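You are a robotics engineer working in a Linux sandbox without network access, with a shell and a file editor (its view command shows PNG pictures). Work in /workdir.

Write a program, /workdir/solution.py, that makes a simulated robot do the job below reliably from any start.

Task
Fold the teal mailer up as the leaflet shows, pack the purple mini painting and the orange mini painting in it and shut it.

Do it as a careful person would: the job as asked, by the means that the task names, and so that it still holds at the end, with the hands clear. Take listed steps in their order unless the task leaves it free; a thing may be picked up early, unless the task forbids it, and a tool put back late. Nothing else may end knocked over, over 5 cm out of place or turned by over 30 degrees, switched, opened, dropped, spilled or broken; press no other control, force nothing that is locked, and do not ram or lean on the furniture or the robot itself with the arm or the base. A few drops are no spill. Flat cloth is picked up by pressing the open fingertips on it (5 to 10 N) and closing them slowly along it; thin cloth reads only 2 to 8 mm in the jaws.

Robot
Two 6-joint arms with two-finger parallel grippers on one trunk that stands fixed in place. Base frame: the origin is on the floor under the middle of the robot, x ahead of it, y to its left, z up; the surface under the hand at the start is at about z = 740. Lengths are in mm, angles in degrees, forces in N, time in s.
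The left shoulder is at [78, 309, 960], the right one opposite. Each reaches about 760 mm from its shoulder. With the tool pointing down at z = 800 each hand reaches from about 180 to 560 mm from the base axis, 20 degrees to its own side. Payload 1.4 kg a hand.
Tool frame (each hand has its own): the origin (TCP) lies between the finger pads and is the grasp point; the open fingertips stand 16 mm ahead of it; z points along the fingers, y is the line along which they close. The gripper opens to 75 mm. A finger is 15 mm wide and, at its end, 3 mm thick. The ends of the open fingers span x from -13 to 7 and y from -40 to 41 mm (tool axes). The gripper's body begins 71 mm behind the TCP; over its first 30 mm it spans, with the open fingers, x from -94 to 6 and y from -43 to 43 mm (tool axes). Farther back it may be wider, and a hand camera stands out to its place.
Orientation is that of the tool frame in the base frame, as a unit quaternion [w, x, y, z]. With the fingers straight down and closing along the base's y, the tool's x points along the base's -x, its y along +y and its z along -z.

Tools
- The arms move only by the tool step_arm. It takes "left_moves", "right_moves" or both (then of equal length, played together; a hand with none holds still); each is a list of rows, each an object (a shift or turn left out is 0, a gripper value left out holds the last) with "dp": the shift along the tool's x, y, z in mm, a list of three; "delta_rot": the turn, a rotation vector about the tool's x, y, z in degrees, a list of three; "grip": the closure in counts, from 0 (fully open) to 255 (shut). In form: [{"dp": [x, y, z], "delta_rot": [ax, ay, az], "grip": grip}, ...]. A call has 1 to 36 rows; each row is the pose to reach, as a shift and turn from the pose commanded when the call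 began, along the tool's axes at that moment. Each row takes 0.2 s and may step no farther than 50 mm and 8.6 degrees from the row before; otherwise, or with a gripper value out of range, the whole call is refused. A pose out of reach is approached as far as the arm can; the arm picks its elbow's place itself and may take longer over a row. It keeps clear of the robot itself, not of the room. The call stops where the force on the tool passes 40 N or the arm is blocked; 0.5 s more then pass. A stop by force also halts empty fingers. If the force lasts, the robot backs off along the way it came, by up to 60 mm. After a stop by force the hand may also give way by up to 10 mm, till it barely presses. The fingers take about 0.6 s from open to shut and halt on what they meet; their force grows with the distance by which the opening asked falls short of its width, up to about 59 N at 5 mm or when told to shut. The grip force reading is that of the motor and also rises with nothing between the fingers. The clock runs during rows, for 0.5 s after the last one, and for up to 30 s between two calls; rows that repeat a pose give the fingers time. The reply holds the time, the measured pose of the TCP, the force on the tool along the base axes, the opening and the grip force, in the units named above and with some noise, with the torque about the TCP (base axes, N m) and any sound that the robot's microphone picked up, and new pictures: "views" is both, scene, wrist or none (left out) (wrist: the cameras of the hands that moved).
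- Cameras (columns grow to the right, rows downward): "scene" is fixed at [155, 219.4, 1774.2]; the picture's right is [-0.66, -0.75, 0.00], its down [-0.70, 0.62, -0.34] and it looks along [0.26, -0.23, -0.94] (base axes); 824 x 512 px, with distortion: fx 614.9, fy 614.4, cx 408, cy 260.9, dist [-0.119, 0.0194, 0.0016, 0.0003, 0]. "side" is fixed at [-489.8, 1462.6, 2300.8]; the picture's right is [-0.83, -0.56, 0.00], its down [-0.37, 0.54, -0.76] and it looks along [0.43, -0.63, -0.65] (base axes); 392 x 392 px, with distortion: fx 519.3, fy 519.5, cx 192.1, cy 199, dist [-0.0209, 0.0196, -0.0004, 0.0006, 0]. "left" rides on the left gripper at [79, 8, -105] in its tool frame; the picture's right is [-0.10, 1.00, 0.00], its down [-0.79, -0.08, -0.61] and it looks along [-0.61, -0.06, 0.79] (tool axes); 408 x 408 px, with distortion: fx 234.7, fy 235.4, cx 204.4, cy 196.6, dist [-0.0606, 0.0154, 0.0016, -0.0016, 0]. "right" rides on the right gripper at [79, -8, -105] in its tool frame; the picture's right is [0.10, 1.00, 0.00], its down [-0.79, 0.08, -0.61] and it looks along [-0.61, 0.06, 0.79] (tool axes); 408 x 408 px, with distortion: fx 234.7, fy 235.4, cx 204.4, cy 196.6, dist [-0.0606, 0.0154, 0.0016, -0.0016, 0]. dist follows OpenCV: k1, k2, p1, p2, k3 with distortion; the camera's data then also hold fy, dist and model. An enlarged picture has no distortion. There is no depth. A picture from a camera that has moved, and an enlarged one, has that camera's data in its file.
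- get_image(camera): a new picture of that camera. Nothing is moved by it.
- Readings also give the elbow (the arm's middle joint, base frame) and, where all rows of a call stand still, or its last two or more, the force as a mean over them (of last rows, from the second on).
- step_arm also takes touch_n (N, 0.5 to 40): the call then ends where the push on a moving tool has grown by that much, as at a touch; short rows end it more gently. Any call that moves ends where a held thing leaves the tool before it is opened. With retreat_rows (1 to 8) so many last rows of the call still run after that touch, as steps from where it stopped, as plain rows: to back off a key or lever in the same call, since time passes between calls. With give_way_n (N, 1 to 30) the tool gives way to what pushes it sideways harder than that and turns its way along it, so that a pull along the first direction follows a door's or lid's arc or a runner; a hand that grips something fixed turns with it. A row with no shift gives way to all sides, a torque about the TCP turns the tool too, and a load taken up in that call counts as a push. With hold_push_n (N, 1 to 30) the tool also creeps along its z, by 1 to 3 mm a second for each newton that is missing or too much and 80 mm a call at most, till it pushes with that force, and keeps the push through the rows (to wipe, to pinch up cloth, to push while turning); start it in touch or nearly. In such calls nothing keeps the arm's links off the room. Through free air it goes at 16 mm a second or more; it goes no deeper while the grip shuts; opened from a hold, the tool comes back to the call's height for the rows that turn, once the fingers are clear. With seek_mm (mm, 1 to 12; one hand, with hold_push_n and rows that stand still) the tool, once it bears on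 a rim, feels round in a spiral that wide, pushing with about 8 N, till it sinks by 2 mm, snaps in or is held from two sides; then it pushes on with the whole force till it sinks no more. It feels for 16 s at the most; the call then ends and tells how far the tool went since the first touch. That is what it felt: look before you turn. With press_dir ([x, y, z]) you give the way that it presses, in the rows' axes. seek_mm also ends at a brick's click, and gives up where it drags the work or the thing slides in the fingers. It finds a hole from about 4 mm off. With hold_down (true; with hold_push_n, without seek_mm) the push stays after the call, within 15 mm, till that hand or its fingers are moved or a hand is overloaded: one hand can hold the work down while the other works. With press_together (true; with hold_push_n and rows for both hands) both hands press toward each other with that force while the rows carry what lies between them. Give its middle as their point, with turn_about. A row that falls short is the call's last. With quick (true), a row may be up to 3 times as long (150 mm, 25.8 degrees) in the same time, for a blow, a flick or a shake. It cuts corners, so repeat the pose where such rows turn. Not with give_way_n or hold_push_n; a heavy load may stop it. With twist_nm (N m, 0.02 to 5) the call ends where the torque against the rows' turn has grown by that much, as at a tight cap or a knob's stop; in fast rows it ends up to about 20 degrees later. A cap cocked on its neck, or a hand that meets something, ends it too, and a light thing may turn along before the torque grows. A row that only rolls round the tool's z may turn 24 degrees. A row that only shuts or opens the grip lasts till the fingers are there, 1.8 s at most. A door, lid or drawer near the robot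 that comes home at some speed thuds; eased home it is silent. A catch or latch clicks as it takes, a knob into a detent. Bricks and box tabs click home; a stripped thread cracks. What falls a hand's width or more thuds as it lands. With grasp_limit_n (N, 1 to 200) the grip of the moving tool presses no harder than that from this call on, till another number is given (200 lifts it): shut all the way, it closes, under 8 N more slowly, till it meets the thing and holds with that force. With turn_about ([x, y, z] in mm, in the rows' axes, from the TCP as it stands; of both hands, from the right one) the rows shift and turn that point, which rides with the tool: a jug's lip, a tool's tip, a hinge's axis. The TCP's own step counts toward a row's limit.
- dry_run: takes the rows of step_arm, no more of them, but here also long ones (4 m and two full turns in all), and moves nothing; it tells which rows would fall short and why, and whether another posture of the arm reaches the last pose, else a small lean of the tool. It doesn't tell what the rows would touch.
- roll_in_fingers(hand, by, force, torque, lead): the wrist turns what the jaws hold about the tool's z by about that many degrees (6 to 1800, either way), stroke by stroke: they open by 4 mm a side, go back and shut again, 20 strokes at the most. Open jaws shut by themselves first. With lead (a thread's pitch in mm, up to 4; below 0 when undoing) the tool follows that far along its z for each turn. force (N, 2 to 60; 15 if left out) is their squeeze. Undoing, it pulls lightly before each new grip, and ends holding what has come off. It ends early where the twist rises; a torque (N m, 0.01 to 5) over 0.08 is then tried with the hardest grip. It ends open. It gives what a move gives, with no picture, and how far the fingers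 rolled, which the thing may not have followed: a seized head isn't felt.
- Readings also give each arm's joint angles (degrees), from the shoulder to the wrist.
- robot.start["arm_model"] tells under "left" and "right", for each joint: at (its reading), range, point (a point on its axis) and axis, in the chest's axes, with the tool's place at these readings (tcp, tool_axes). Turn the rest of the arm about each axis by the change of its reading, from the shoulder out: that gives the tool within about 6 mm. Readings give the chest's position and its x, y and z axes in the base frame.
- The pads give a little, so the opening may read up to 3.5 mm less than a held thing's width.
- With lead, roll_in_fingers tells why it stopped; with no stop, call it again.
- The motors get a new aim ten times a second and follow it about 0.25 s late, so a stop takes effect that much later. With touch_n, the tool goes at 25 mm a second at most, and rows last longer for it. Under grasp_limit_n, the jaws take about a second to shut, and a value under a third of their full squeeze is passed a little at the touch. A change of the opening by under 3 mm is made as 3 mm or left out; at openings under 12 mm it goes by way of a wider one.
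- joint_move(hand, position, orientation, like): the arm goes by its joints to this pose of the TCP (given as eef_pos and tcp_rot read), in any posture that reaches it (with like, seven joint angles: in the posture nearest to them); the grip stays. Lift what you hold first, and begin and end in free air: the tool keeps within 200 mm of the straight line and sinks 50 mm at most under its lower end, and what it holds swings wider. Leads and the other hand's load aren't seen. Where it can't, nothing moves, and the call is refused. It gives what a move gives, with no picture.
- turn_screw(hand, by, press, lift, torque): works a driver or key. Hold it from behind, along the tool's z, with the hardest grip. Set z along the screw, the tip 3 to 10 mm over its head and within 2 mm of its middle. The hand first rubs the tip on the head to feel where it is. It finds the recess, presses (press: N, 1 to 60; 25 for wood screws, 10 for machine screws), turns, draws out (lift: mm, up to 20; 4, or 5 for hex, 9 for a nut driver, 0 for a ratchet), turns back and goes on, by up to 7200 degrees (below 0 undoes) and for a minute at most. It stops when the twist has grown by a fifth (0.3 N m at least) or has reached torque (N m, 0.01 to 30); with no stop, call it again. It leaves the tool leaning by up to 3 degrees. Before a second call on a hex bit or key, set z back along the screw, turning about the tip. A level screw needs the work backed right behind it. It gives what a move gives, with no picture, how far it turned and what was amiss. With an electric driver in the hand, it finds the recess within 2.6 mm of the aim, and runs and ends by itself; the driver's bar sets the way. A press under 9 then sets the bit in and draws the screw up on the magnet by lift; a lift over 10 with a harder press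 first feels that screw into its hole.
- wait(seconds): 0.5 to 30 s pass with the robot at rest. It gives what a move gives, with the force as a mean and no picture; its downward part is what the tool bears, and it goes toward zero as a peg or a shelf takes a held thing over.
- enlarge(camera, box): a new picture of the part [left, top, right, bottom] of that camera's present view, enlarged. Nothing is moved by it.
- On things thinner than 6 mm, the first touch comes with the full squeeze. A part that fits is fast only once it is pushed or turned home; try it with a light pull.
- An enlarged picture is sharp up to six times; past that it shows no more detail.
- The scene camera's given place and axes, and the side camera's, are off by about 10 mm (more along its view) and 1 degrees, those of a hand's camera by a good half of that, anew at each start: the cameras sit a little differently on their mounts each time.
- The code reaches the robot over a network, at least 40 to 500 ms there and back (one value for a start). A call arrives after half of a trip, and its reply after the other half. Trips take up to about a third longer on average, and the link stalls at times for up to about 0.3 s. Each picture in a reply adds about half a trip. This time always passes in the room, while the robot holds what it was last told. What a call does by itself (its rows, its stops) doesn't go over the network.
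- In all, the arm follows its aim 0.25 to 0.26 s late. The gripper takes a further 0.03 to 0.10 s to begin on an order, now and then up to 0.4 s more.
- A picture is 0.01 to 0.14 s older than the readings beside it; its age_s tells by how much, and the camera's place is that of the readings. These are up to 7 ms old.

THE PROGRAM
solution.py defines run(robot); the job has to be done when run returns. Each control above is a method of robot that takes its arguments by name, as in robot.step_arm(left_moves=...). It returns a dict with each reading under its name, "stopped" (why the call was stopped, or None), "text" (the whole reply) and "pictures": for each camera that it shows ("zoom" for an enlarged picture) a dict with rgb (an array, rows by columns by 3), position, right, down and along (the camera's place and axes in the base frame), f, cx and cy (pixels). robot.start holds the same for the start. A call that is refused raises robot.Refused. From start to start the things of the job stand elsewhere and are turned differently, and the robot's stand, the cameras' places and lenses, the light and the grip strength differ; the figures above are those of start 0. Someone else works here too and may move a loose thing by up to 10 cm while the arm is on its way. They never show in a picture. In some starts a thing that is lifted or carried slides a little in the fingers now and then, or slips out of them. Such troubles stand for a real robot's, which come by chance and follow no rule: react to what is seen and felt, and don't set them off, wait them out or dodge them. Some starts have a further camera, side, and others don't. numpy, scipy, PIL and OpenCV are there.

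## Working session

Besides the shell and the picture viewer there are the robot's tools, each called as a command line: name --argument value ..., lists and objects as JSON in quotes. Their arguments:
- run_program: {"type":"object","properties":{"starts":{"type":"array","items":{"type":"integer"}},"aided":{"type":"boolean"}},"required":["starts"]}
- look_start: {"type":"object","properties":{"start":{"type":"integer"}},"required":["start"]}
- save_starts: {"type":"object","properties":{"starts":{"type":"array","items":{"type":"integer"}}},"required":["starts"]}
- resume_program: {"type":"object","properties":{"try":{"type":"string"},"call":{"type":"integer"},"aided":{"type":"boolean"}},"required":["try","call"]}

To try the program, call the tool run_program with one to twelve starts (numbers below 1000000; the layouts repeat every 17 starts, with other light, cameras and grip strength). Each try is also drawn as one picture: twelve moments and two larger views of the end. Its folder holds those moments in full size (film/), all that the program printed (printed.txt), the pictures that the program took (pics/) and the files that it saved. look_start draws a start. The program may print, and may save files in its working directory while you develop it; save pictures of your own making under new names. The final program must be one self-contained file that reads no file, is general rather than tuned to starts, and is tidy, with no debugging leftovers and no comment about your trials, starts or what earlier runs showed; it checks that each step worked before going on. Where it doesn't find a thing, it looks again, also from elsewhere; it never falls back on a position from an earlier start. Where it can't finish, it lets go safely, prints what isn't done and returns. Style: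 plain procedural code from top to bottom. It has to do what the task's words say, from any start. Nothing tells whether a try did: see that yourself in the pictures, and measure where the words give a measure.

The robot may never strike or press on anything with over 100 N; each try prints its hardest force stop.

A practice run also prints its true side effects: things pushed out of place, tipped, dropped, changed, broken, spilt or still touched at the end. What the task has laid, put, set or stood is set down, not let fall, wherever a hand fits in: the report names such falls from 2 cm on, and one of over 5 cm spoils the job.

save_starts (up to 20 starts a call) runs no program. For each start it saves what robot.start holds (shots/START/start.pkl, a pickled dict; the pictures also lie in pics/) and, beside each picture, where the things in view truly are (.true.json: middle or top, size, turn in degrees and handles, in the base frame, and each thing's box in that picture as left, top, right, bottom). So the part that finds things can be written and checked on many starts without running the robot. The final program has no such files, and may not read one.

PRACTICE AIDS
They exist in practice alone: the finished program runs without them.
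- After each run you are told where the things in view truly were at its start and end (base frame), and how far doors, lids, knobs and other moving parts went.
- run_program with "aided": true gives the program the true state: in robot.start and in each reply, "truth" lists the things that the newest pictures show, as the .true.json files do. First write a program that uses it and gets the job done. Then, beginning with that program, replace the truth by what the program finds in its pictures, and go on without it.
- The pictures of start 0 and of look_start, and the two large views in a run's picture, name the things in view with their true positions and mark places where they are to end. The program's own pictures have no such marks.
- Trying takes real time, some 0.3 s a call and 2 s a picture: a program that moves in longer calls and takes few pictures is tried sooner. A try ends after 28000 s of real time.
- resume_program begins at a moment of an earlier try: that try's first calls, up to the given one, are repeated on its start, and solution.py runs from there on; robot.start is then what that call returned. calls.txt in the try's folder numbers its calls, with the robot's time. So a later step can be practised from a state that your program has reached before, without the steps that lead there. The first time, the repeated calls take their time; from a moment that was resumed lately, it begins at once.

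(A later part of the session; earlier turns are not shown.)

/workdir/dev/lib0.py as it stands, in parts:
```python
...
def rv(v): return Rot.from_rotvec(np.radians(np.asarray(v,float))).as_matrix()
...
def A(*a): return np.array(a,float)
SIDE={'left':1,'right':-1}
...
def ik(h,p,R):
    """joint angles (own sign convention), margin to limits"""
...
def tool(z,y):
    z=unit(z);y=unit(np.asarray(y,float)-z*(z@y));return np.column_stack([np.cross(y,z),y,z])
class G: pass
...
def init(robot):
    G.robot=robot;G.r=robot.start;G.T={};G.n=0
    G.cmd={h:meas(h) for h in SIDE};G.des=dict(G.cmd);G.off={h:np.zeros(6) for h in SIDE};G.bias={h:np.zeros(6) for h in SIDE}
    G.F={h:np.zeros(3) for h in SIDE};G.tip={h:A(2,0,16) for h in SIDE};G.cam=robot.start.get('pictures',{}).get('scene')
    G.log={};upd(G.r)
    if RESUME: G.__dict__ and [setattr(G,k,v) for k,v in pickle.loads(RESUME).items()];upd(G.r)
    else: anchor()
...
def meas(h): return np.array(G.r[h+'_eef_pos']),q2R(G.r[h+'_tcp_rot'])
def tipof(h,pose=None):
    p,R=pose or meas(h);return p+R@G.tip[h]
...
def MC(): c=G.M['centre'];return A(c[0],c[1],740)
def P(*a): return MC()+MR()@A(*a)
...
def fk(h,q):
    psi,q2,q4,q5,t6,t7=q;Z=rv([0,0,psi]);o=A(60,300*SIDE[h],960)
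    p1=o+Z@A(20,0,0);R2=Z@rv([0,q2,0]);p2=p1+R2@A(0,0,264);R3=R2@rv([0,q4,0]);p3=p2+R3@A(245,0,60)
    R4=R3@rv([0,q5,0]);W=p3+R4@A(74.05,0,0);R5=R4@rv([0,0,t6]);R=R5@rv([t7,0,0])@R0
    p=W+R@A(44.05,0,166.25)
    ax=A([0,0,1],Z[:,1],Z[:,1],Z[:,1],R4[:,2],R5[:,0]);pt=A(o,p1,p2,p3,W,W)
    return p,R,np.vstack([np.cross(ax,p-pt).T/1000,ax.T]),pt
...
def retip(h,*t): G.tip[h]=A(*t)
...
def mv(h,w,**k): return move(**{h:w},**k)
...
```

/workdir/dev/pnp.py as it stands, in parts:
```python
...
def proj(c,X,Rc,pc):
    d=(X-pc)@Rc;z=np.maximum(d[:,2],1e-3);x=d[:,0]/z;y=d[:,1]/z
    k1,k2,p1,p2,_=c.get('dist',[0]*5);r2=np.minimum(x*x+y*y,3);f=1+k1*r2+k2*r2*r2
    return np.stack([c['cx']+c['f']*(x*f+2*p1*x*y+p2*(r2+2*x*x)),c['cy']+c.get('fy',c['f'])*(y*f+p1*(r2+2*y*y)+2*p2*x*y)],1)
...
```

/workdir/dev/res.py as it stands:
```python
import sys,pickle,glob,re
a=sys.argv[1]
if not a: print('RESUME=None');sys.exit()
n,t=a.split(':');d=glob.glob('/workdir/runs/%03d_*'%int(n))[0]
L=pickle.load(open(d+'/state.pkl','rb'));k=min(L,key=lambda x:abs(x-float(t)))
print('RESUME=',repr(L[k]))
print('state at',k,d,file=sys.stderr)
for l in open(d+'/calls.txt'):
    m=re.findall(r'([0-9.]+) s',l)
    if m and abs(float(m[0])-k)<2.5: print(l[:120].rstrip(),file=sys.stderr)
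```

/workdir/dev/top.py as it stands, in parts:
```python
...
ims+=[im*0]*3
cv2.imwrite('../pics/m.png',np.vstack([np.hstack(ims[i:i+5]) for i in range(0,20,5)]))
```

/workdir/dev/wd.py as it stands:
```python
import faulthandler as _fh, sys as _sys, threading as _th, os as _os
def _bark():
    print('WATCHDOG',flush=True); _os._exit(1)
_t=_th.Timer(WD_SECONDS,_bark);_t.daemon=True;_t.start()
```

```bash
cd /workdir; ls; ls dev; ls runs; cat dev/b.sh; cat dev/lib0.py
```

```text
__pycache__
dev
pics
runs
shots
solution.py
start0
tab.py
b.sh
chk.py
e1.py
e2.py
e3.py
e4.py
e5.py
e6.py
e7.py
e8.py
e9.py
kin.py
lib0.py
log0.pkl
mont.py
plot.py
pnp.pkl
pnp.py
rect.py
res.py
stiff.py
stiff2.py
t1.py
t_loop.py
top.py
wd.py
002_start0
003_start0
004_start0
005_start0
006_start0
007_start0
008_start0
009_start0
010_start0
011_start0
012_start0
013_start0
014_start0
015_start0
016_start0
017_start0
018_start0
019_start0
020_start0
021_start0
022_start0
023_start0
024_start0
025_start0
026_start0
#!/bin/bash
cd /workdir/dev; (sed "s/WD_SECONDS/${WD:-1200}/" wd.py; python3 res.py "$RES"; cat "$@") > ../solution.py; python3 -m py_compile ../solution.py
import numpy as np, cv2, pickle
from scipy.spatial.transform import Rotation as Rot
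np.set_printoptions(precision=1,suppress=True,linewidth=200)
def rv(v): return Rot.from_rotvec(np.radians(np.asarray(v,float))).as_matrix()
def vr(R): return np.degrees(Rot.from_matrix(R).as_rotvec())
def q2R(q): return Rot.from_quat([q[1],q[2],q[3],q[0]]).as_matrix()
def unit(v):
    v=np.asarray(v,float); return v/np.linalg.norm(v)
def A(*a): return np.array(a,float)
SIDE={'left':1,'right':-1}
R0=A([0,0,1],[0,1,0],[-1,0,0])
def ik(h,p,R):
    """joint angles (own sign convention), margin to limits"""
    W=p-R@A(44.05,0,166.25)-A(60,300*SIDE[h],960)
    psi=np.arctan2(W[1],W[0]);Q=rv([0,0,-np.degrees(psi)])@R@R0.T
    phi=np.arctan2(-Q[2,0],Q[0,0]);t6=np.arcsin(np.clip(Q[1,0],-1,1));t7=np.arctan2(-Q[1,2],Q[1,1])
    r=np.hypot(W[0],W[1])-20-74.05*np.cos(phi);z=W[2]+74.05*np.sin(phi)
    a,b=264.,np.hypot(245,60);d=np.hypot(r,z)
    if d>a+b-1: return np.zeros(6),-(d-a-b)/3-5
    q2=np.arctan2(r,z)-np.arccos((a*a+d*d-b*b)/(2*a*d))
    q4=np.pi-np.arccos((a*a+b*b-d*d)/(2*a*b))-np.arctan2(245,60)
    q=np.degrees([psi,q2,q4,phi-q2-q4,t6,t7])
    m=min(88-abs(q[3]),88-abs(q[4]),118-abs(q[5]),85-q[2],q[2]+70,118-q[1],q[1]+88)
    return q,m
def tool(z,y):
    z=unit(z);y=unit(np.asarray(y,float)-z*(z@y));return np.column_stack([np.cross(y,z),y,z])
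class G: pass
DELTA=A(.25,.85,.58,.52,.57,.38)
def init(robot):
    G.robot=robot;G.r=robot.start;G.T={};G.n=0
    G.cmd={h:meas(h) for h in SIDE};G.des=dict(G.cmd);G.off={h:np.zeros(6) for h in SIDE};G.bias={h:np.zeros(6) for h in SIDE}
    G.F={h:np.zeros(3) for h in SIDE};G.tip={h:A(2,0,16) for h in SIDE};G.cam=robot.start.get('pictures',{}).get('scene')
    G.log={};upd(G.r)
    if RESUME: G.__dict__ and [setattr(G,k,v) for k,v in pickle.loads(RESUME).items()];upd(G.r)
    else: anchor()
def save(name):
    pickle.dump((G.cmd,G.des,G.off,G.bias,G.tip,G.T,{k:v for k,v in G.cam.items()}),open('st_%s.pkl'%name,'wb'));print('== saved',name,'t',G.r['clock'])
def upd(r):
    if 'clock' in r and hasattr(G,'M'):
        G.log[round(r['clock'],1)]=pickle.dumps({k:getattr(G,k) for k in ('cmd','des','off','bias','F','tip','M','T')}|{'cam':{k:(v if k!='rgb' else np.zeros((v.shape[0],v.shape[1],0))) for k,v in G.cam.items()}})
        pickle.dump(G.log,open('state.pkl','wb'))
    if 'clock' in r and 'left_eef_pos' in r: G.r=r
    for t in r.get('truth',[]) or []: G.T[t['name'].replace('teal mailer ','')]=t
def meas(h): return np.array(G.r[h+'_eef_pos']),q2R(G.r[h+'_tcp_rot'])
def tipof(h,pose=None):
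    p,R=pose or meas(h);return p+R@G.tip[h]
def send(rows,**k):
    N=len(next(iter(rows.values())))
    for a in range(0,N,36):
        args={}
        for h in rows:
            p0,Ra=G.cmd[h];L=[]
            for q,g in rows[h][a:a+36]:
                p,R=fk(h,q)[:2]
                d=dict(dp=(Ra.T@(p-p0)).tolist(),delta_rot=vr(Ra.T@R).tolist())
                if g is not None:d['grip']=int(g)
                L.append(d)
            args[h+'_moves']=L;G.cmd[h]=(p,R)
        kk=dict(k)
        if a+36<N: kk.pop('views',None)
        r=G.robot.step_arm(**args,**kk);upd(r);G.n+=1
        if r['stopped']: print('  STOP',r['stopped'])
        for l in r['text'].split('\n'):
            if not l.startswith(('left_','right_','chest','clock','truth')) and 'joints allow' not in l and 'stops so far' not in l and l.strip(): print('  >>',l[:200])
        if 'out of reach' in r['text'] or r['stopped']: raise RuntimeError('short')
    return r
def report(hs):
    print(f"t{G.r['clock']:.0f}",*[f"{h[0]} {loc(tipof(h))} e{MR().T@(tipof(h)-tipof(h,G.des[h]))} F{MR().T@force(h)} o{G.r[h+'_opening']:.0f}" for h in hs])
KP=A(80,80,80,10,10,10)*np.pi/180
def jtip(h,q):
    p,R,J,_=fk(h,q);return J[:3]+np.cross(J[3:].T,R@G.tip[h]/1000).T
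def wp(p,R,g=None,F=(0,0,0)): return (np.array(p,float),R,g,np.array(F,float))
def move(left=None,right=None,step=22,turn=5,hold=0,quiet=False,**k):
    """waypoints (tip,R[,grip[,force]]) per hand"""
    paths={h:[wp(*x) for x in (w if isinstance(w,list) else [w])] for h,w in(('left',left),('right',right)) if w is not None}
    n=max(len(w) for w in paths.values())
    rows={h:[] for h in paths};worst={h:99 for h in paths}
    for i in range(n):
        W={h:paths[h][min(i,len(paths[h])-1)] for h in paths}
        m=max(1,max(int(np.ceil(max(np.linalg.norm(W[h][0]-tipof(h,G.des[h]))/step,np.linalg.norm(vr(G.des[h][1].T@W[h][1]))/turn,np.linalg.norm(W[h][3]-G.F[h])/1.5))) for h in paths))
        for h in paths:
            p0=tipof(h,G.des[h]);Ra=G.des[h][1];dr=vr(Ra.T@W[h][1]);qp=ik(h,*G.des[h])[0];F0=G.F[h]
            for j in range(1,m+1):
                R=Ra@rv(dr*j/m);p=p0+(W[h][0]-p0)*j/m-R@G.tip[h];q,mg=ik(h,p,R);worst[h]=min(worst[h],mg)
                if mg<0: raise RuntimeError(f'limit {h} {q} {mg} at {loc(p)}')
                G.off[h]=np.clip(G.off[h]+6*(q-qp),-DELTA,DELTA);qp=q
                G.F[h]=F0+(W[h][3]-F0)*j/m
                rows[h].append((q+G.off[h]+G.bias[h]+jtip(h,q).T@G.F[h]/KP,W[h][2]))
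            G.des[h]=(p,R)
    for h in paths:
        rows[h]+=[rows[h][-1]]*hold
        if worst[h]<2: print('  !! LIMIT',h,round(worst[h],1))
    r=send(rows,**k)
    if not quiet: report(paths)
    return r
def force(h):
    qm=ik(h,*meas(h))[0];u=ik(h,*G.cmd[h])[0]-qm-G.off[h]-G.bias[h];w=1/(DELTA*KP)
    return np.linalg.lstsq(jtip(h,qm).T*w[:,None],u*KP*w,rcond=None)[0]
def settle(*hs,n=3,tol=.9):
    for i in range(n):
        rows={}
        for h in hs:
            if np.linalg.norm(tipof(h)-tipof(h,G.des[h]))<tol: continue
            qm=ik(h,*meas(h))[0];q=ik(h,*G.des[h])[0];e=q-qm;u=q+G.off[h]+G.bias[h]-qm;d=np.sign(e)
            o=np.where(abs(e)>.07,d*np.maximum(d*u,.75*DELTA),u-e)
            G.off[h]=np.clip(o,-DELTA,DELTA);G.bias[h]=o-G.off[h];rows[h]=[(q+o,None)]
        if not rows: break
        send(rows)
    report(hs)
def anchor(): G.M=dict(G.T['teal mailer'])
def MR(): return rv([0,0,G.M['yaw']])
def MC(): c=G.M['centre'];return A(c[0],c[1],740)
def P(*a): return MC()+MR()@A(*a)
def V(*a): return MR()@A(*a)
def loc(p): return MR().T@(p-MC())
def angles():
    ab=lambda n:''.join(w[0] for w in n.split()).upper()
    m=G.T['teal mailer']
    print('   box',m['centre'],m['yaw'],m.get('tilt'),' '.join(f"{ab(n)}={t['now']:.0f}" for n,t in sorted(G.T.items()) if abs(t.get('now',0))>.6))
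def look(p=None,w=90):
    c=G.cam
    d=np.array(P(0,0,30) if p is None else p)-c['position'];u=c['cx']+c['f']*d@c['right']/(d@c['along']);v=c['cy']+c['f']*d@c['down']/(d@c['along'])
    H,Wd=c['rgb'].shape[:2];wx=w*Wd/H
    r=G.robot.enlarge(camera='scene',box=[int(max(0,u-wx)),int(max(0,v-w)),int(min(Wd,u+wx)),int(min(H,v+w))]);upd(r);angles()
def snap(*cams):
    for c in cams: upd(G.robot.get_image(camera=c))
    angles()
Dn=A(0,0,-1)
def lean(o,t): return Dn*np.cos(np.radians(t))-unit(o)*np.sin(np.radians(t))
def fk(h,q):
    psi,q2,q4,q5,t6,t7=q;Z=rv([0,0,psi]);o=A(60,300*SIDE[h],960)
    p1=o+Z@A(20,0,0);R2=Z@rv([0,q2,0]);p2=p1+R2@A(0,0,264);R3=R2@rv([0,q4,0]);p3=p2+R3@A(245,0,60)
    R4=R3@rv([0,q5,0]);W=p3+R4@A(74.05,0,0);R5=R4@rv([0,0,t6]);R=R5@rv([t7,0,0])@R0
    p=W+R@A(44.05,0,166.25)
    ax=A([0,0,1],Z[:,1],Z[:,1],Z[:,1],R4[:,2],R5[:,0]);pt=A(o,p1,p2,p3,W,W)
    return p,R,np.vstack([np.cross(ax,p-pt).T/1000,ax.T]),pt
def zoomtip(h,w=34,tip=None):
    s=SIDE[h];c=A(79,8*s,-105);d=(G.tip[h] if tip is None else A(*tip))-c
    rt=A(-.1*s,1,0);dn=A(-.79,-.08*s,-.61);al=A(-.61,-.06*s,.79)
    u=204+235*d@rt/(d@al);v=197+235*d@dn/(d@al)
    upd(G.robot.enlarge(camera=h,box=[int(u-w),int(v-w),int(u+w),int(v+w)]));angles()
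def retip(h,*t): G.tip[h]=A(*t)
def gc(w): return int(np.clip(round(255*(1-w/75)),0,255))
def gs(h): return '%.1f/%.1f'%(G.r[h+'_opening'],G.r[h+'_grip_force'])
def mv(h,w,**k): return move(**{h:w},**k)
def pinch(h,C,o,s,width,Fz=12):
    """C: point of the crease on the table, o: outward, s: +1 if tool y points outward"""
    R=lambda a:tool(lean(o,-a),s*o)
    w0=min(75,width+12);retip(h,2,0,16)
    M=C+o*(width+4-w0/2)+A(0,0,1.5)
    mv(h,[(M+A(0,0,40),R(-6),gc(w0)),(M+A(0,0,10),R(-6))],quiet=True,grasp_limit_n=200);settle(h)
    mv(h,(M,R(-6),None,(0,0,-Fz*.7)),step=3)
    n=5
    mv(h,[(M,R(-6+8*(i+1)/n),gc(w0+(width-4.5-w0)*(i+1)/n),(0,0,-Fz)) for i in range(n)],turn=.9);print(gs(h))
    w=G.r[h+'_opening'];retip(h,2,-s*(w/2+1.5),16)
    C=tipof(h,G.des[h])
    mv(h,(C,R(3),gc(width-9),(0,0,-Fz)),grasp_limit_n=8);print(gs(h))
    return C
def drag(pl,pr,centre,yaw,Fz=4):
    pts={'left':A(*pl,3),'right':A(*pr,3)}
    R={h:tool(lean(A(-.3,SIDE[h],0),18),A(.5*SIDE[h],1,0)) for h in SIDE}
    for h in SIDE: retip(h,2,0,16)
    move(**{h:[(P(*pts[h])+A(0,0,50),R[h],255),(P(*pts[h])+A(0,0,8),R[h])] for h in SIDE},quiet=True,grasp_limit_n=200)
    move(**{h:(P(*pts[h]),R[h],255,(0,0,-Fz)) for h in SIDE},step=3)
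    c0=MC();y0=G.M['yaw'];c1=A(*centre,740);n=8
    W={h:[c0+(c1-c0)*i/n+rv([0,0,y0+(yaw-y0)*i/n])@pts[h] for i in range(n+1)] for h in SIDE}
    move(**{h:[(W[h][i],R[h],255,unit(W[h][i]-W[h][i-1])*Fz*.5+A(0,0,-Fz)) for i in range(1,n+1)] for h in SIDE},step=10)
    move(**{h:[(W[h][-1],R[h],255,(0,0,-1)),(W[h][-1]+A(0,0,60),R[h])] for h in SIDE},quiet=True)
    snap('left');anchor()
```

```bash
cd /workdir; ls runs/026_start0 runs/026_start0/pics; cat dev/e9.py; cat dev/mont.py; cat dev/res.py
```

```text
runs/026_start0:
calls.txt
film
film.png
hand.pkl
pics
printed.txt
solution.py
state.pkl

runs/026_start0/pics:
000_left.json
000_left.png
000_right.json
000_right.png
000_scene.json
000_scene.png
000_side.json
000_side.png
004_zoom.json
004_zoom.png
006_zoom.json
006_zoom.png
009_zoom.json
009_zoom.png
011_zoom.json
011_zoom.png
def run(robot):
    init(robot)
    retip('left',0,0,0);retip('right',0,0,0)
    RR=tool(lean(A(0,-1,0),15),A(-1,0,0))
    if ik('right',A(380,-150,900),RR)[1]<0: print('x')
    mv('right',(A(380,-130,880),tool(A(0,1,-.9),A(-1,0,0)),0))
    out=[]
    for y,g in ((A(1,0,0),0),(A(1,0,0),255),(A(0,1,0),0),(A(0,1,0),255)):
        mv('left',(A(380,170,790),tool(Dn,y),g),hold=2)
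        r=robot.enlarge(camera='right',box=[90,0,330,240]);out.append((meas('left'),G.r['left_opening'],r['pictures']['zoom']))
    pickle.dump(out,open('hand.pkl','wb'))
import sys,cv2,numpy as np
out=sys.argv[1];cols=int(sys.argv[2]);w=int(sys.argv[3]);fs=sys.argv[4:]
ims=[]
for f in fs:
    im=cv2.imread(f);s=w/im.shape[1];im=cv2.resize(im,None,fx=s,fy=s,interpolation=cv2.INTER_AREA if s<1 else cv2.INTER_CUBIC)[:,:w]
    cv2.putText(im,f.split('/')[-1][:-4],(4,16),0,.5,(0,0,255),1);ims.append(im)
h=max(i.shape[0] for i in ims)
ims=[np.pad(i,((0,h-i.shape[0]),(0,w-i.shape[1]),(0,0))) for i in ims]
while len(ims)%cols: ims.append(ims[0]*0)
cv2.imwrite(out,np.vstack([np.hstack(ims[i:i+cols]) for i in range(0,len(ims),cols)]))
import sys,pickle,glob,re
a=sys.argv[1]
if not a: print('RESUME=None');sys.exit()
n,t=a.split(':');d=glob.glob('/workdir/runs/%03d_*'%int(n))[0]
L=pickle.load(open(d+'/state.pkl','rb'));k=min(L,key=lambda x:abs(x-float(t)))
print('RESUME=',repr(L[k]))
print('state at',k,d,file=sys.stderr)
for l in open(d+'/calls.txt'):
    m=re.findall(r'([0-9.]+) s',l)
    if m and abs(float(m[0])-k)<2.5: print(l[:120].rstrip(),file=sys.stderr)
```

```bash
cd /workdir; python3 dev/mont.py pics/m.png 2 600 runs/026_start0/pics/0*zoom.png; cat dev/e8.py; cat dev/wd.py; cat dev/pnp.py
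```

```text
def retip(h,t): G.tip[h]=A(*t)
def run(robot):
    init(robot)
    h='left';X=-35
    for Fz,g in ((14,6),(8,6),(14,10),(20,10),(14,3)):
        snap(h);anchor();o=V(0,-1,0)
        R=lambda a:tool(lean(o,-a),-o)
        retip(h,(2,39,16))
        C=P(X,-45,3)
        move(left=[(C+A(0,0,30),R(-2),0),(C+A(0,0,8),R(-2))],quiet=True);settle(h)
        move(left=(C,R(-2),None,(0,0,-Fz)),step=3)
        L=[]
        r=move(left=(C,R(-2),255,(0,0,-Fz)),grasp_limit_n=g,quiet=True)
        for i in range(10):
            L.append((G.r['clock'],G.r['left_opening'],G.r['left_grip_force']))
            upd(robot.wait(seconds=.5))
        print(Fz,g,' '.join('%.1f:%.1f/%.1f'%l for l in L))
        move(left=(C,R(-2),0,(0,0,-1)),quiet=True,grasp_limit_n=200)
        move(left=(C+A(0,0,30),R(-2),0),quiet=True)
import faulthandler as _fh, sys as _sys, threading as _th, os as _os
def _bark():
    print('WATCHDOG',flush=True); _os._exit(1)
_t=_th.Timer(WD_SECONDS,_bark);_t.daemon=True;_t.start()
exec(open('lib0.py').read())
from scipy.optimize import least_squares
half=[(0,-108.5),(5.5,-109.9),(9.5,-113.9),(10.9,-119.3),(85.8,-119.3),(85.8,-117.3),(112.3,-115.4),(137.6,-101.4),(137.6,-63.8),(133.6,-59.8),(85.8,-59.8),(85.8,-57),(88.6,-57),(94.3,-57.9),(152.2,-57.9),(152.2,-53.7),(219.4,-50.8),(219.4,-40),(222.5,-38.3),(222.5,-20.3),(219.4,-18.5)]
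half+=[(x,-y) for x,y in half[4:][::-1]]+[(77.8,119.3),(77.8,122.1),(85.9,123.3),(95,126.9),(104.1,133.5),(113,142.1),(122,153.7),(130.9,167.4),(130.9,202.5),(78,221.2),(78,228.2),(72.5,228.4),(72.5,262),(70.8,270.6),(66,278),(58.9,282.7),(50.2,284.3),(0,284.3)]
OUT=A(*(half+[(-x,y) for x,y in half[::-1][1:-1]]))
loops=[OUT]+[A((sx*84.1,sy*17.9),(sx*79.5,sy*17.9),(sx*79.5,sy*41.4),(sx*84.1,sy*41.4))[::int(sx*sy)] for sx in(1,-1) for sy in(1,-1)]
pts=[];nrm=[]
for L in loops:
    for a,b in zip(L,np.roll(L,-1,0)):
        l=np.linalg.norm(b-a)
        if l<6: continue
        t=(b-a)/l
        for s in np.linspace(2,l-2,max(1,int(l/3))): pts.append([*(a+t*s),3]);nrm.append([t[1],-t[0],0])
pts=A(*pts);nrm=A(*nrm)
def proj(c,X,Rc,pc):
    d=(X-pc)@Rc;z=np.maximum(d[:,2],1e-3);x=d[:,0]/z;y=d[:,1]/z
    k1,k2,p1,p2,_=c.get('dist',[0]*5);r2=np.minimum(x*x+y*y,3);f=1+k1*r2+k2*r2*r2
    return np.stack([c['cx']+c['f']*(x*f+2*p1*x*y+p2*(r2+2*x*x)),c['cy']+c.get('fy',c['f'])*(y*f+p1*(r2+2*y*y)+2*p2*x*y)],1)
def samp(im,uv): return cv2.remap(im,uv[...,0].astype('f4'),uv[...,1].astype('f4'),cv2.INTER_LINEAR,borderValue=np.nan)
def fit(c,X,N,Rc,pc,ranges=(30,20,12,6,3,3)):
    rgb=c['rgb'].astype('f4');t=(rgb[...,1]-rgb[...,0])/(rgb[...,1]+rgb[...,0]+20);red=rgb[...,0]
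    for rg in ranges:
        vis=((pc-X)*N).sum(1)>0
        Xs=X-vis[:,None]*A(0,0,3)
        uv=proj(c,Xs,Rc,pc);tg=proj(c,Xs+np.cross([0,0,1],N),Rc,pc)-uv;n=np.stack([tg[:,1],-tg[:,0]],1);n/=np.linalg.norm(n,axis=1)[:,None]+1e-9
        n*=np.sign(((proj(c,Xs+N,Rc,pc)-uv)*n).sum(1))[:,None]
        s=np.arange(-rg-3,rg+3.1,.5);Q=uv[:,None]+n[:,None]*s[None,:,None]
        T=samp(t,Q);Rr=samp(red,Q);g=(Rr[:,8:-4]-Rr[:,4:-8]);ok=(T[:,:-12]>.12)&(T[:,12:]<-.02)&(Rr[:,12:]>80)
        g=np.nan_to_num(np.where(ok,g,0));i=np.clip(g.argmax(1),1,g.shape[1]-2);k=np.arange(len(g));good=(g[k,i]>20)&(((Xs-pc)@Rc)[:,2]>20)
        den=g[k,i-1]-2*g[k,i]+g[k,i+1];off=s[6:-6][i]+np.clip(.25*(g[k,i-1]-g[k,i+1])/(den-1e-6),-.3,.3)
        if good.sum()<40: return None
        tgt=(uv+n*off[:,None])[good];Xg=Xs[good];ng=n[good]
        f=lambda x:((proj(c,Xg,rv(x[:3])@Rc,pc+x[3:])-tgt)*ng).sum(1)
        r=least_squares(lambda x:np.r_[f(x),x*.02],np.zeros(6),loss='cauchy',f_scale=rg/6,max_nfev=20)
        Rc=rv(r.x[:3])@Rc;pc=pc+r.x[3:]
    res=f(r.x*0);cov=np.linalg.inv(r.jac.T@r.jac)
    return Rc,pc,good.sum(),np.median(abs(res)),np.sqrt(np.diag(cov))
if __name__=='__main__':
    out,log,T=pickle.load(open('../runs/006_start0/cal.pkl','rb'));G.T=T;G.T['teal mailer']['yaw']=-79
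    X=MC()+pts@MR().T;N=nrm@MR().T;res=[]
    for l in log:
        h=l['h'];r=l['r'];c=r.get('pictures',{}).get(h)
        if c is None: continue
        Rc=np.column_stack([c['right'],c['down'],c['along']]);u,_,v=np.linalg.svd(Rc);Rc=u@v
        o=fit(c,X,N,Rc,c['position'])
        if o is None or o[3]>.35 or o[4][3:].max()>1.5: continue
        p=np.array(r[h+'_eef_pos']);R=q2R(r[h+'_tcp_rot']);dR=o[0]@Rc.T
        tip=o[1]+dR@(p-c['position'])
        q=ik(h,p,R)[0]
        print(h[0],q.round(0),'n',o[2],round(o[3],2),'rot tool',R.T@vr(dR),'cam',R.T@(o[1]-c['position']),'tcp',R.T@(tip-p),'world',vr(dR),tip-p)
        res.append(dict(h=h,p=p,R=R,q=q,Rc=Rc,pc=c['position'],Rt=o[0],pt=o[1],cmd=l['cmd']))
    pickle.dump(res,open('pnp.pkl','wb'))
```

View /workdir/pics/m.png

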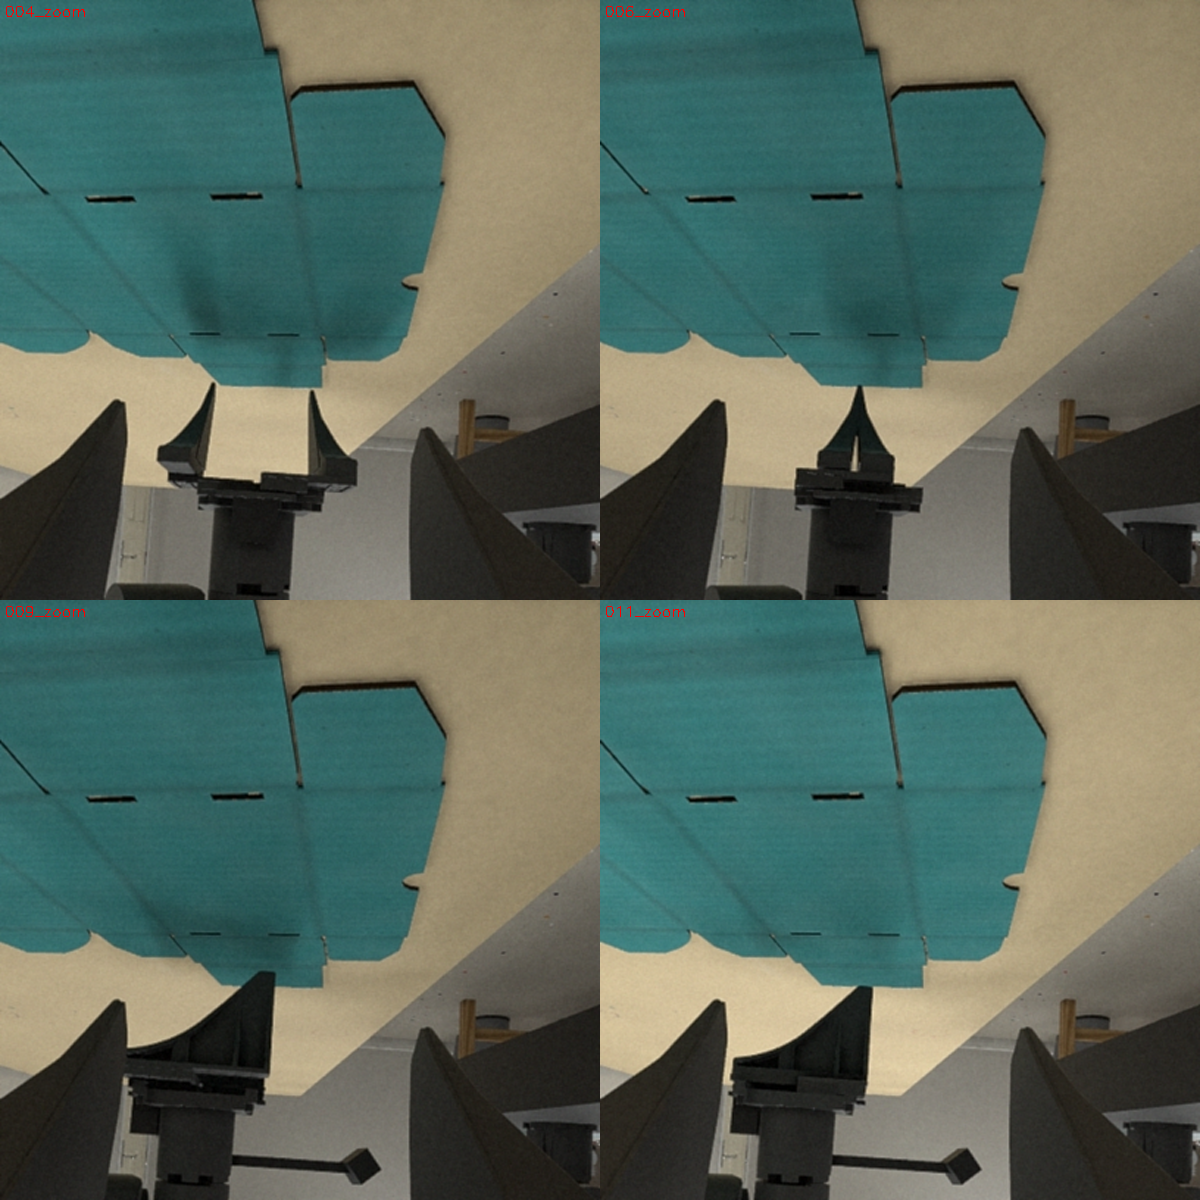

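View /workdir/start0/pics/000_scene.png

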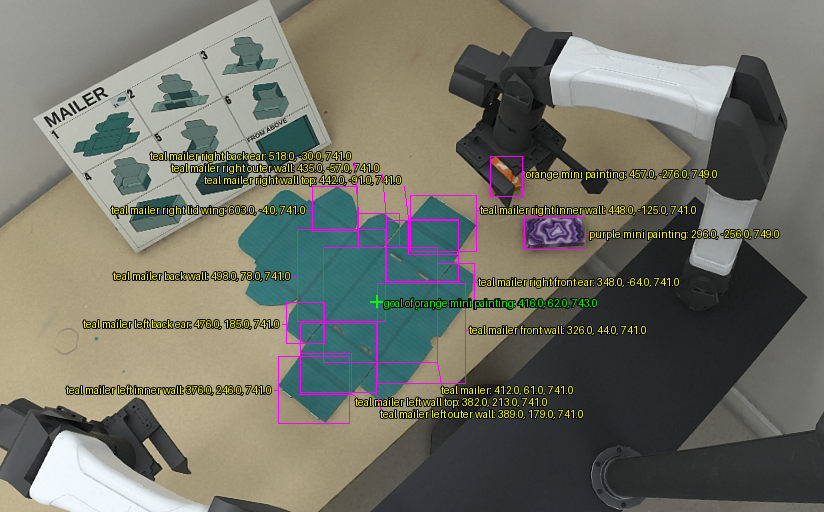

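```bash
cd /workdir/dev; cat > hand.py <<'E'
exec(open('pnp.py').read().split("if __name__")[0])
out=pickle.load(open('../runs/026_start0/hand.pkl','rb'))
ims=[]
for k,((p,R),o,c) in enumerate(out):
    Rc=np.column_stack([c['right'],c['down'],c['along']])
    u,v=np.meshgrid(np.arange(-130,130,.5),np.arange(30,-170,-.5))
    if k<2: L=np.stack([u*0+(5 if (R.T@(c['position']-p))[0]>0 else -5),u,v],-1)
    else: L=np.stack([u,u*0+(0 if k==3 else np.sign((R.T@(c['position']-p))[1])*40),v],-1)
    print(R.T@(c['position']-p))
    uv=proj({kk:c[kk] for kk in('cx','cy','f')},L.reshape(-1,3)@R.T+p,Rc,c['position']).reshape(*u.shape,2)
    im=cv2.remap(c['rgb'],uv[...,0].astype('f4'),uv[...,1].astype('f4'),cv2.INTER_LINEAR)[...,::-1].copy()
    im=(255*(im/255.)**.55).astype('u1')
    for a in range(-120,130,20): cv2.line(im,(2*(a+130),0),(2*(a+130),400),(0,0,255) if a==0 else (0,160,255),1);cv2.putText(im,str(a),(2*(a+130)+1,10),0,.35,(0,0,0))
    for a in range(20,-170,-20): cv2.line(im,(0,2*(30-a)),(520,2*(30-a)),(0,0,255) if a==0 else (0,160,255),1);cv2.putText(im,str(a),(0,2*(30-a)-2),0,.35,(0,0,0))
    ims.append(im)
cv2.imwrite('../pics/m.png',cv2.resize(np.vstack([np.hstack(ims[:2]),np.hstack(ims[2:])]),None,fx=1.2,fy=1.2))
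E
python3 hand.py
```

```text
[-432.1    7.6  -98.7]
[-429.4    9.5  -97.5]
[ -10.8 -432.8  -98.7]
[  -8.2 -432.7  -98.6]
```

View /workdir/pics/m.png

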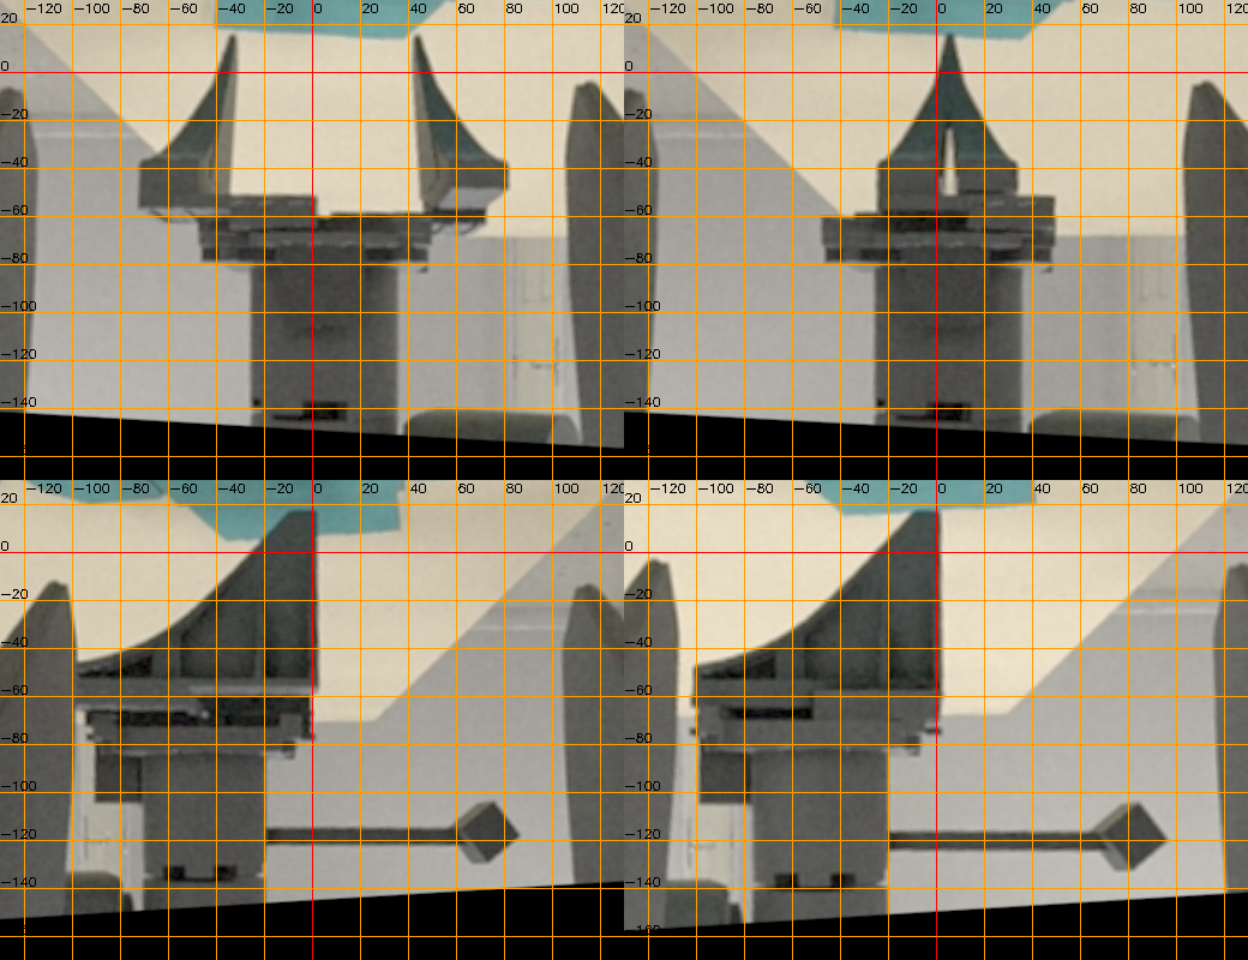

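```bash
cd /workdir/dev; cat > e10.py <<'E'
def run(robot):
    init(robot)
    rng=np.random.default_rng(1);log=[]
    c=MC()
    for h in SIDE:
        s=SIDE[h];retip(h,2,0,16)
        home=G.des[h];o='left' if h=='right' else 'right'
        mv(o,(A(300,SIDE[o]*400,930),tool(Dn,A(0,1,0))),quiet=True)
        n=0
        for t in range(400):
            p=A(rng.uniform(290,470),s*rng.uniform(-20,200),rng.uniform(800,880))
            a=rng.uniform(0,2*np.pi);R=rv(A(np.cos(a),np.sin(a),0)*rng.uniform(0,50))@rv([0,0,rng.uniform(-100,100)])@tool(Dn,A(0,1,0))
            q,m=ik(h,p-R@G.tip[h],R)
            if m<6: continue
            cam=p+R@A(77,0,-121);al=R@A(-.61,0,.79)
            if al[2]>-.5 or cam[2]<860 or cam[0]<200 or (p-R[:,2]*180)[0]<240: continue
            hit=cam+al*(740-cam[2])/al[2]
            if np.linalg.norm(hit-P(0,40,0))>130: continue
            # joint-space path
            q0=ik(h,*G.des[h])[0];W=[]
            for u in np.linspace(0,1,9)[1:]:
                pp,RR=fk(h,q0+(q-q0)*u)[:2];W.append((pp+RR@G.tip[h],RR))
            if min(w[0][2] for w in W)<790 or min((w[0]-w[1][:,2]*180)[0] for w in W)<220: continue
            try: r=mv(h,W,quiet=True,step=40,turn=7,hold=1,views='wrist')
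            except Exception as e: print(e);G.cmd[h]=meas(h);G.des[h]=meas(h);continue
            log.append(dict(h=h,r={k:v for k,v in r.items() if k!='truth'},cmd=G.cmd[h],off=G.off[h].copy()));n+=1
            if n>=20: break
        mv(h,(tipof(h,G.des[h])+A(0,0,50),G.des[h][1]),quiet=True)
        q0=ik(h,*G.des[h])[0];q=ik(h,*home)[0];W=[]
        for u in np.linspace(0,1,9)[1:]:
            pp,RR=fk(h,q0+(q-q0)*u)[:2];W.append((pp+RR@G.tip[h],RR))
        mv(h,W,quiet=True,step=40,turn=7)
    pickle.dump((None,log,G.T),open('cal.pkl','wb'))
E
./b.sh lib0.py e10.py
```

```text
(no output)
```

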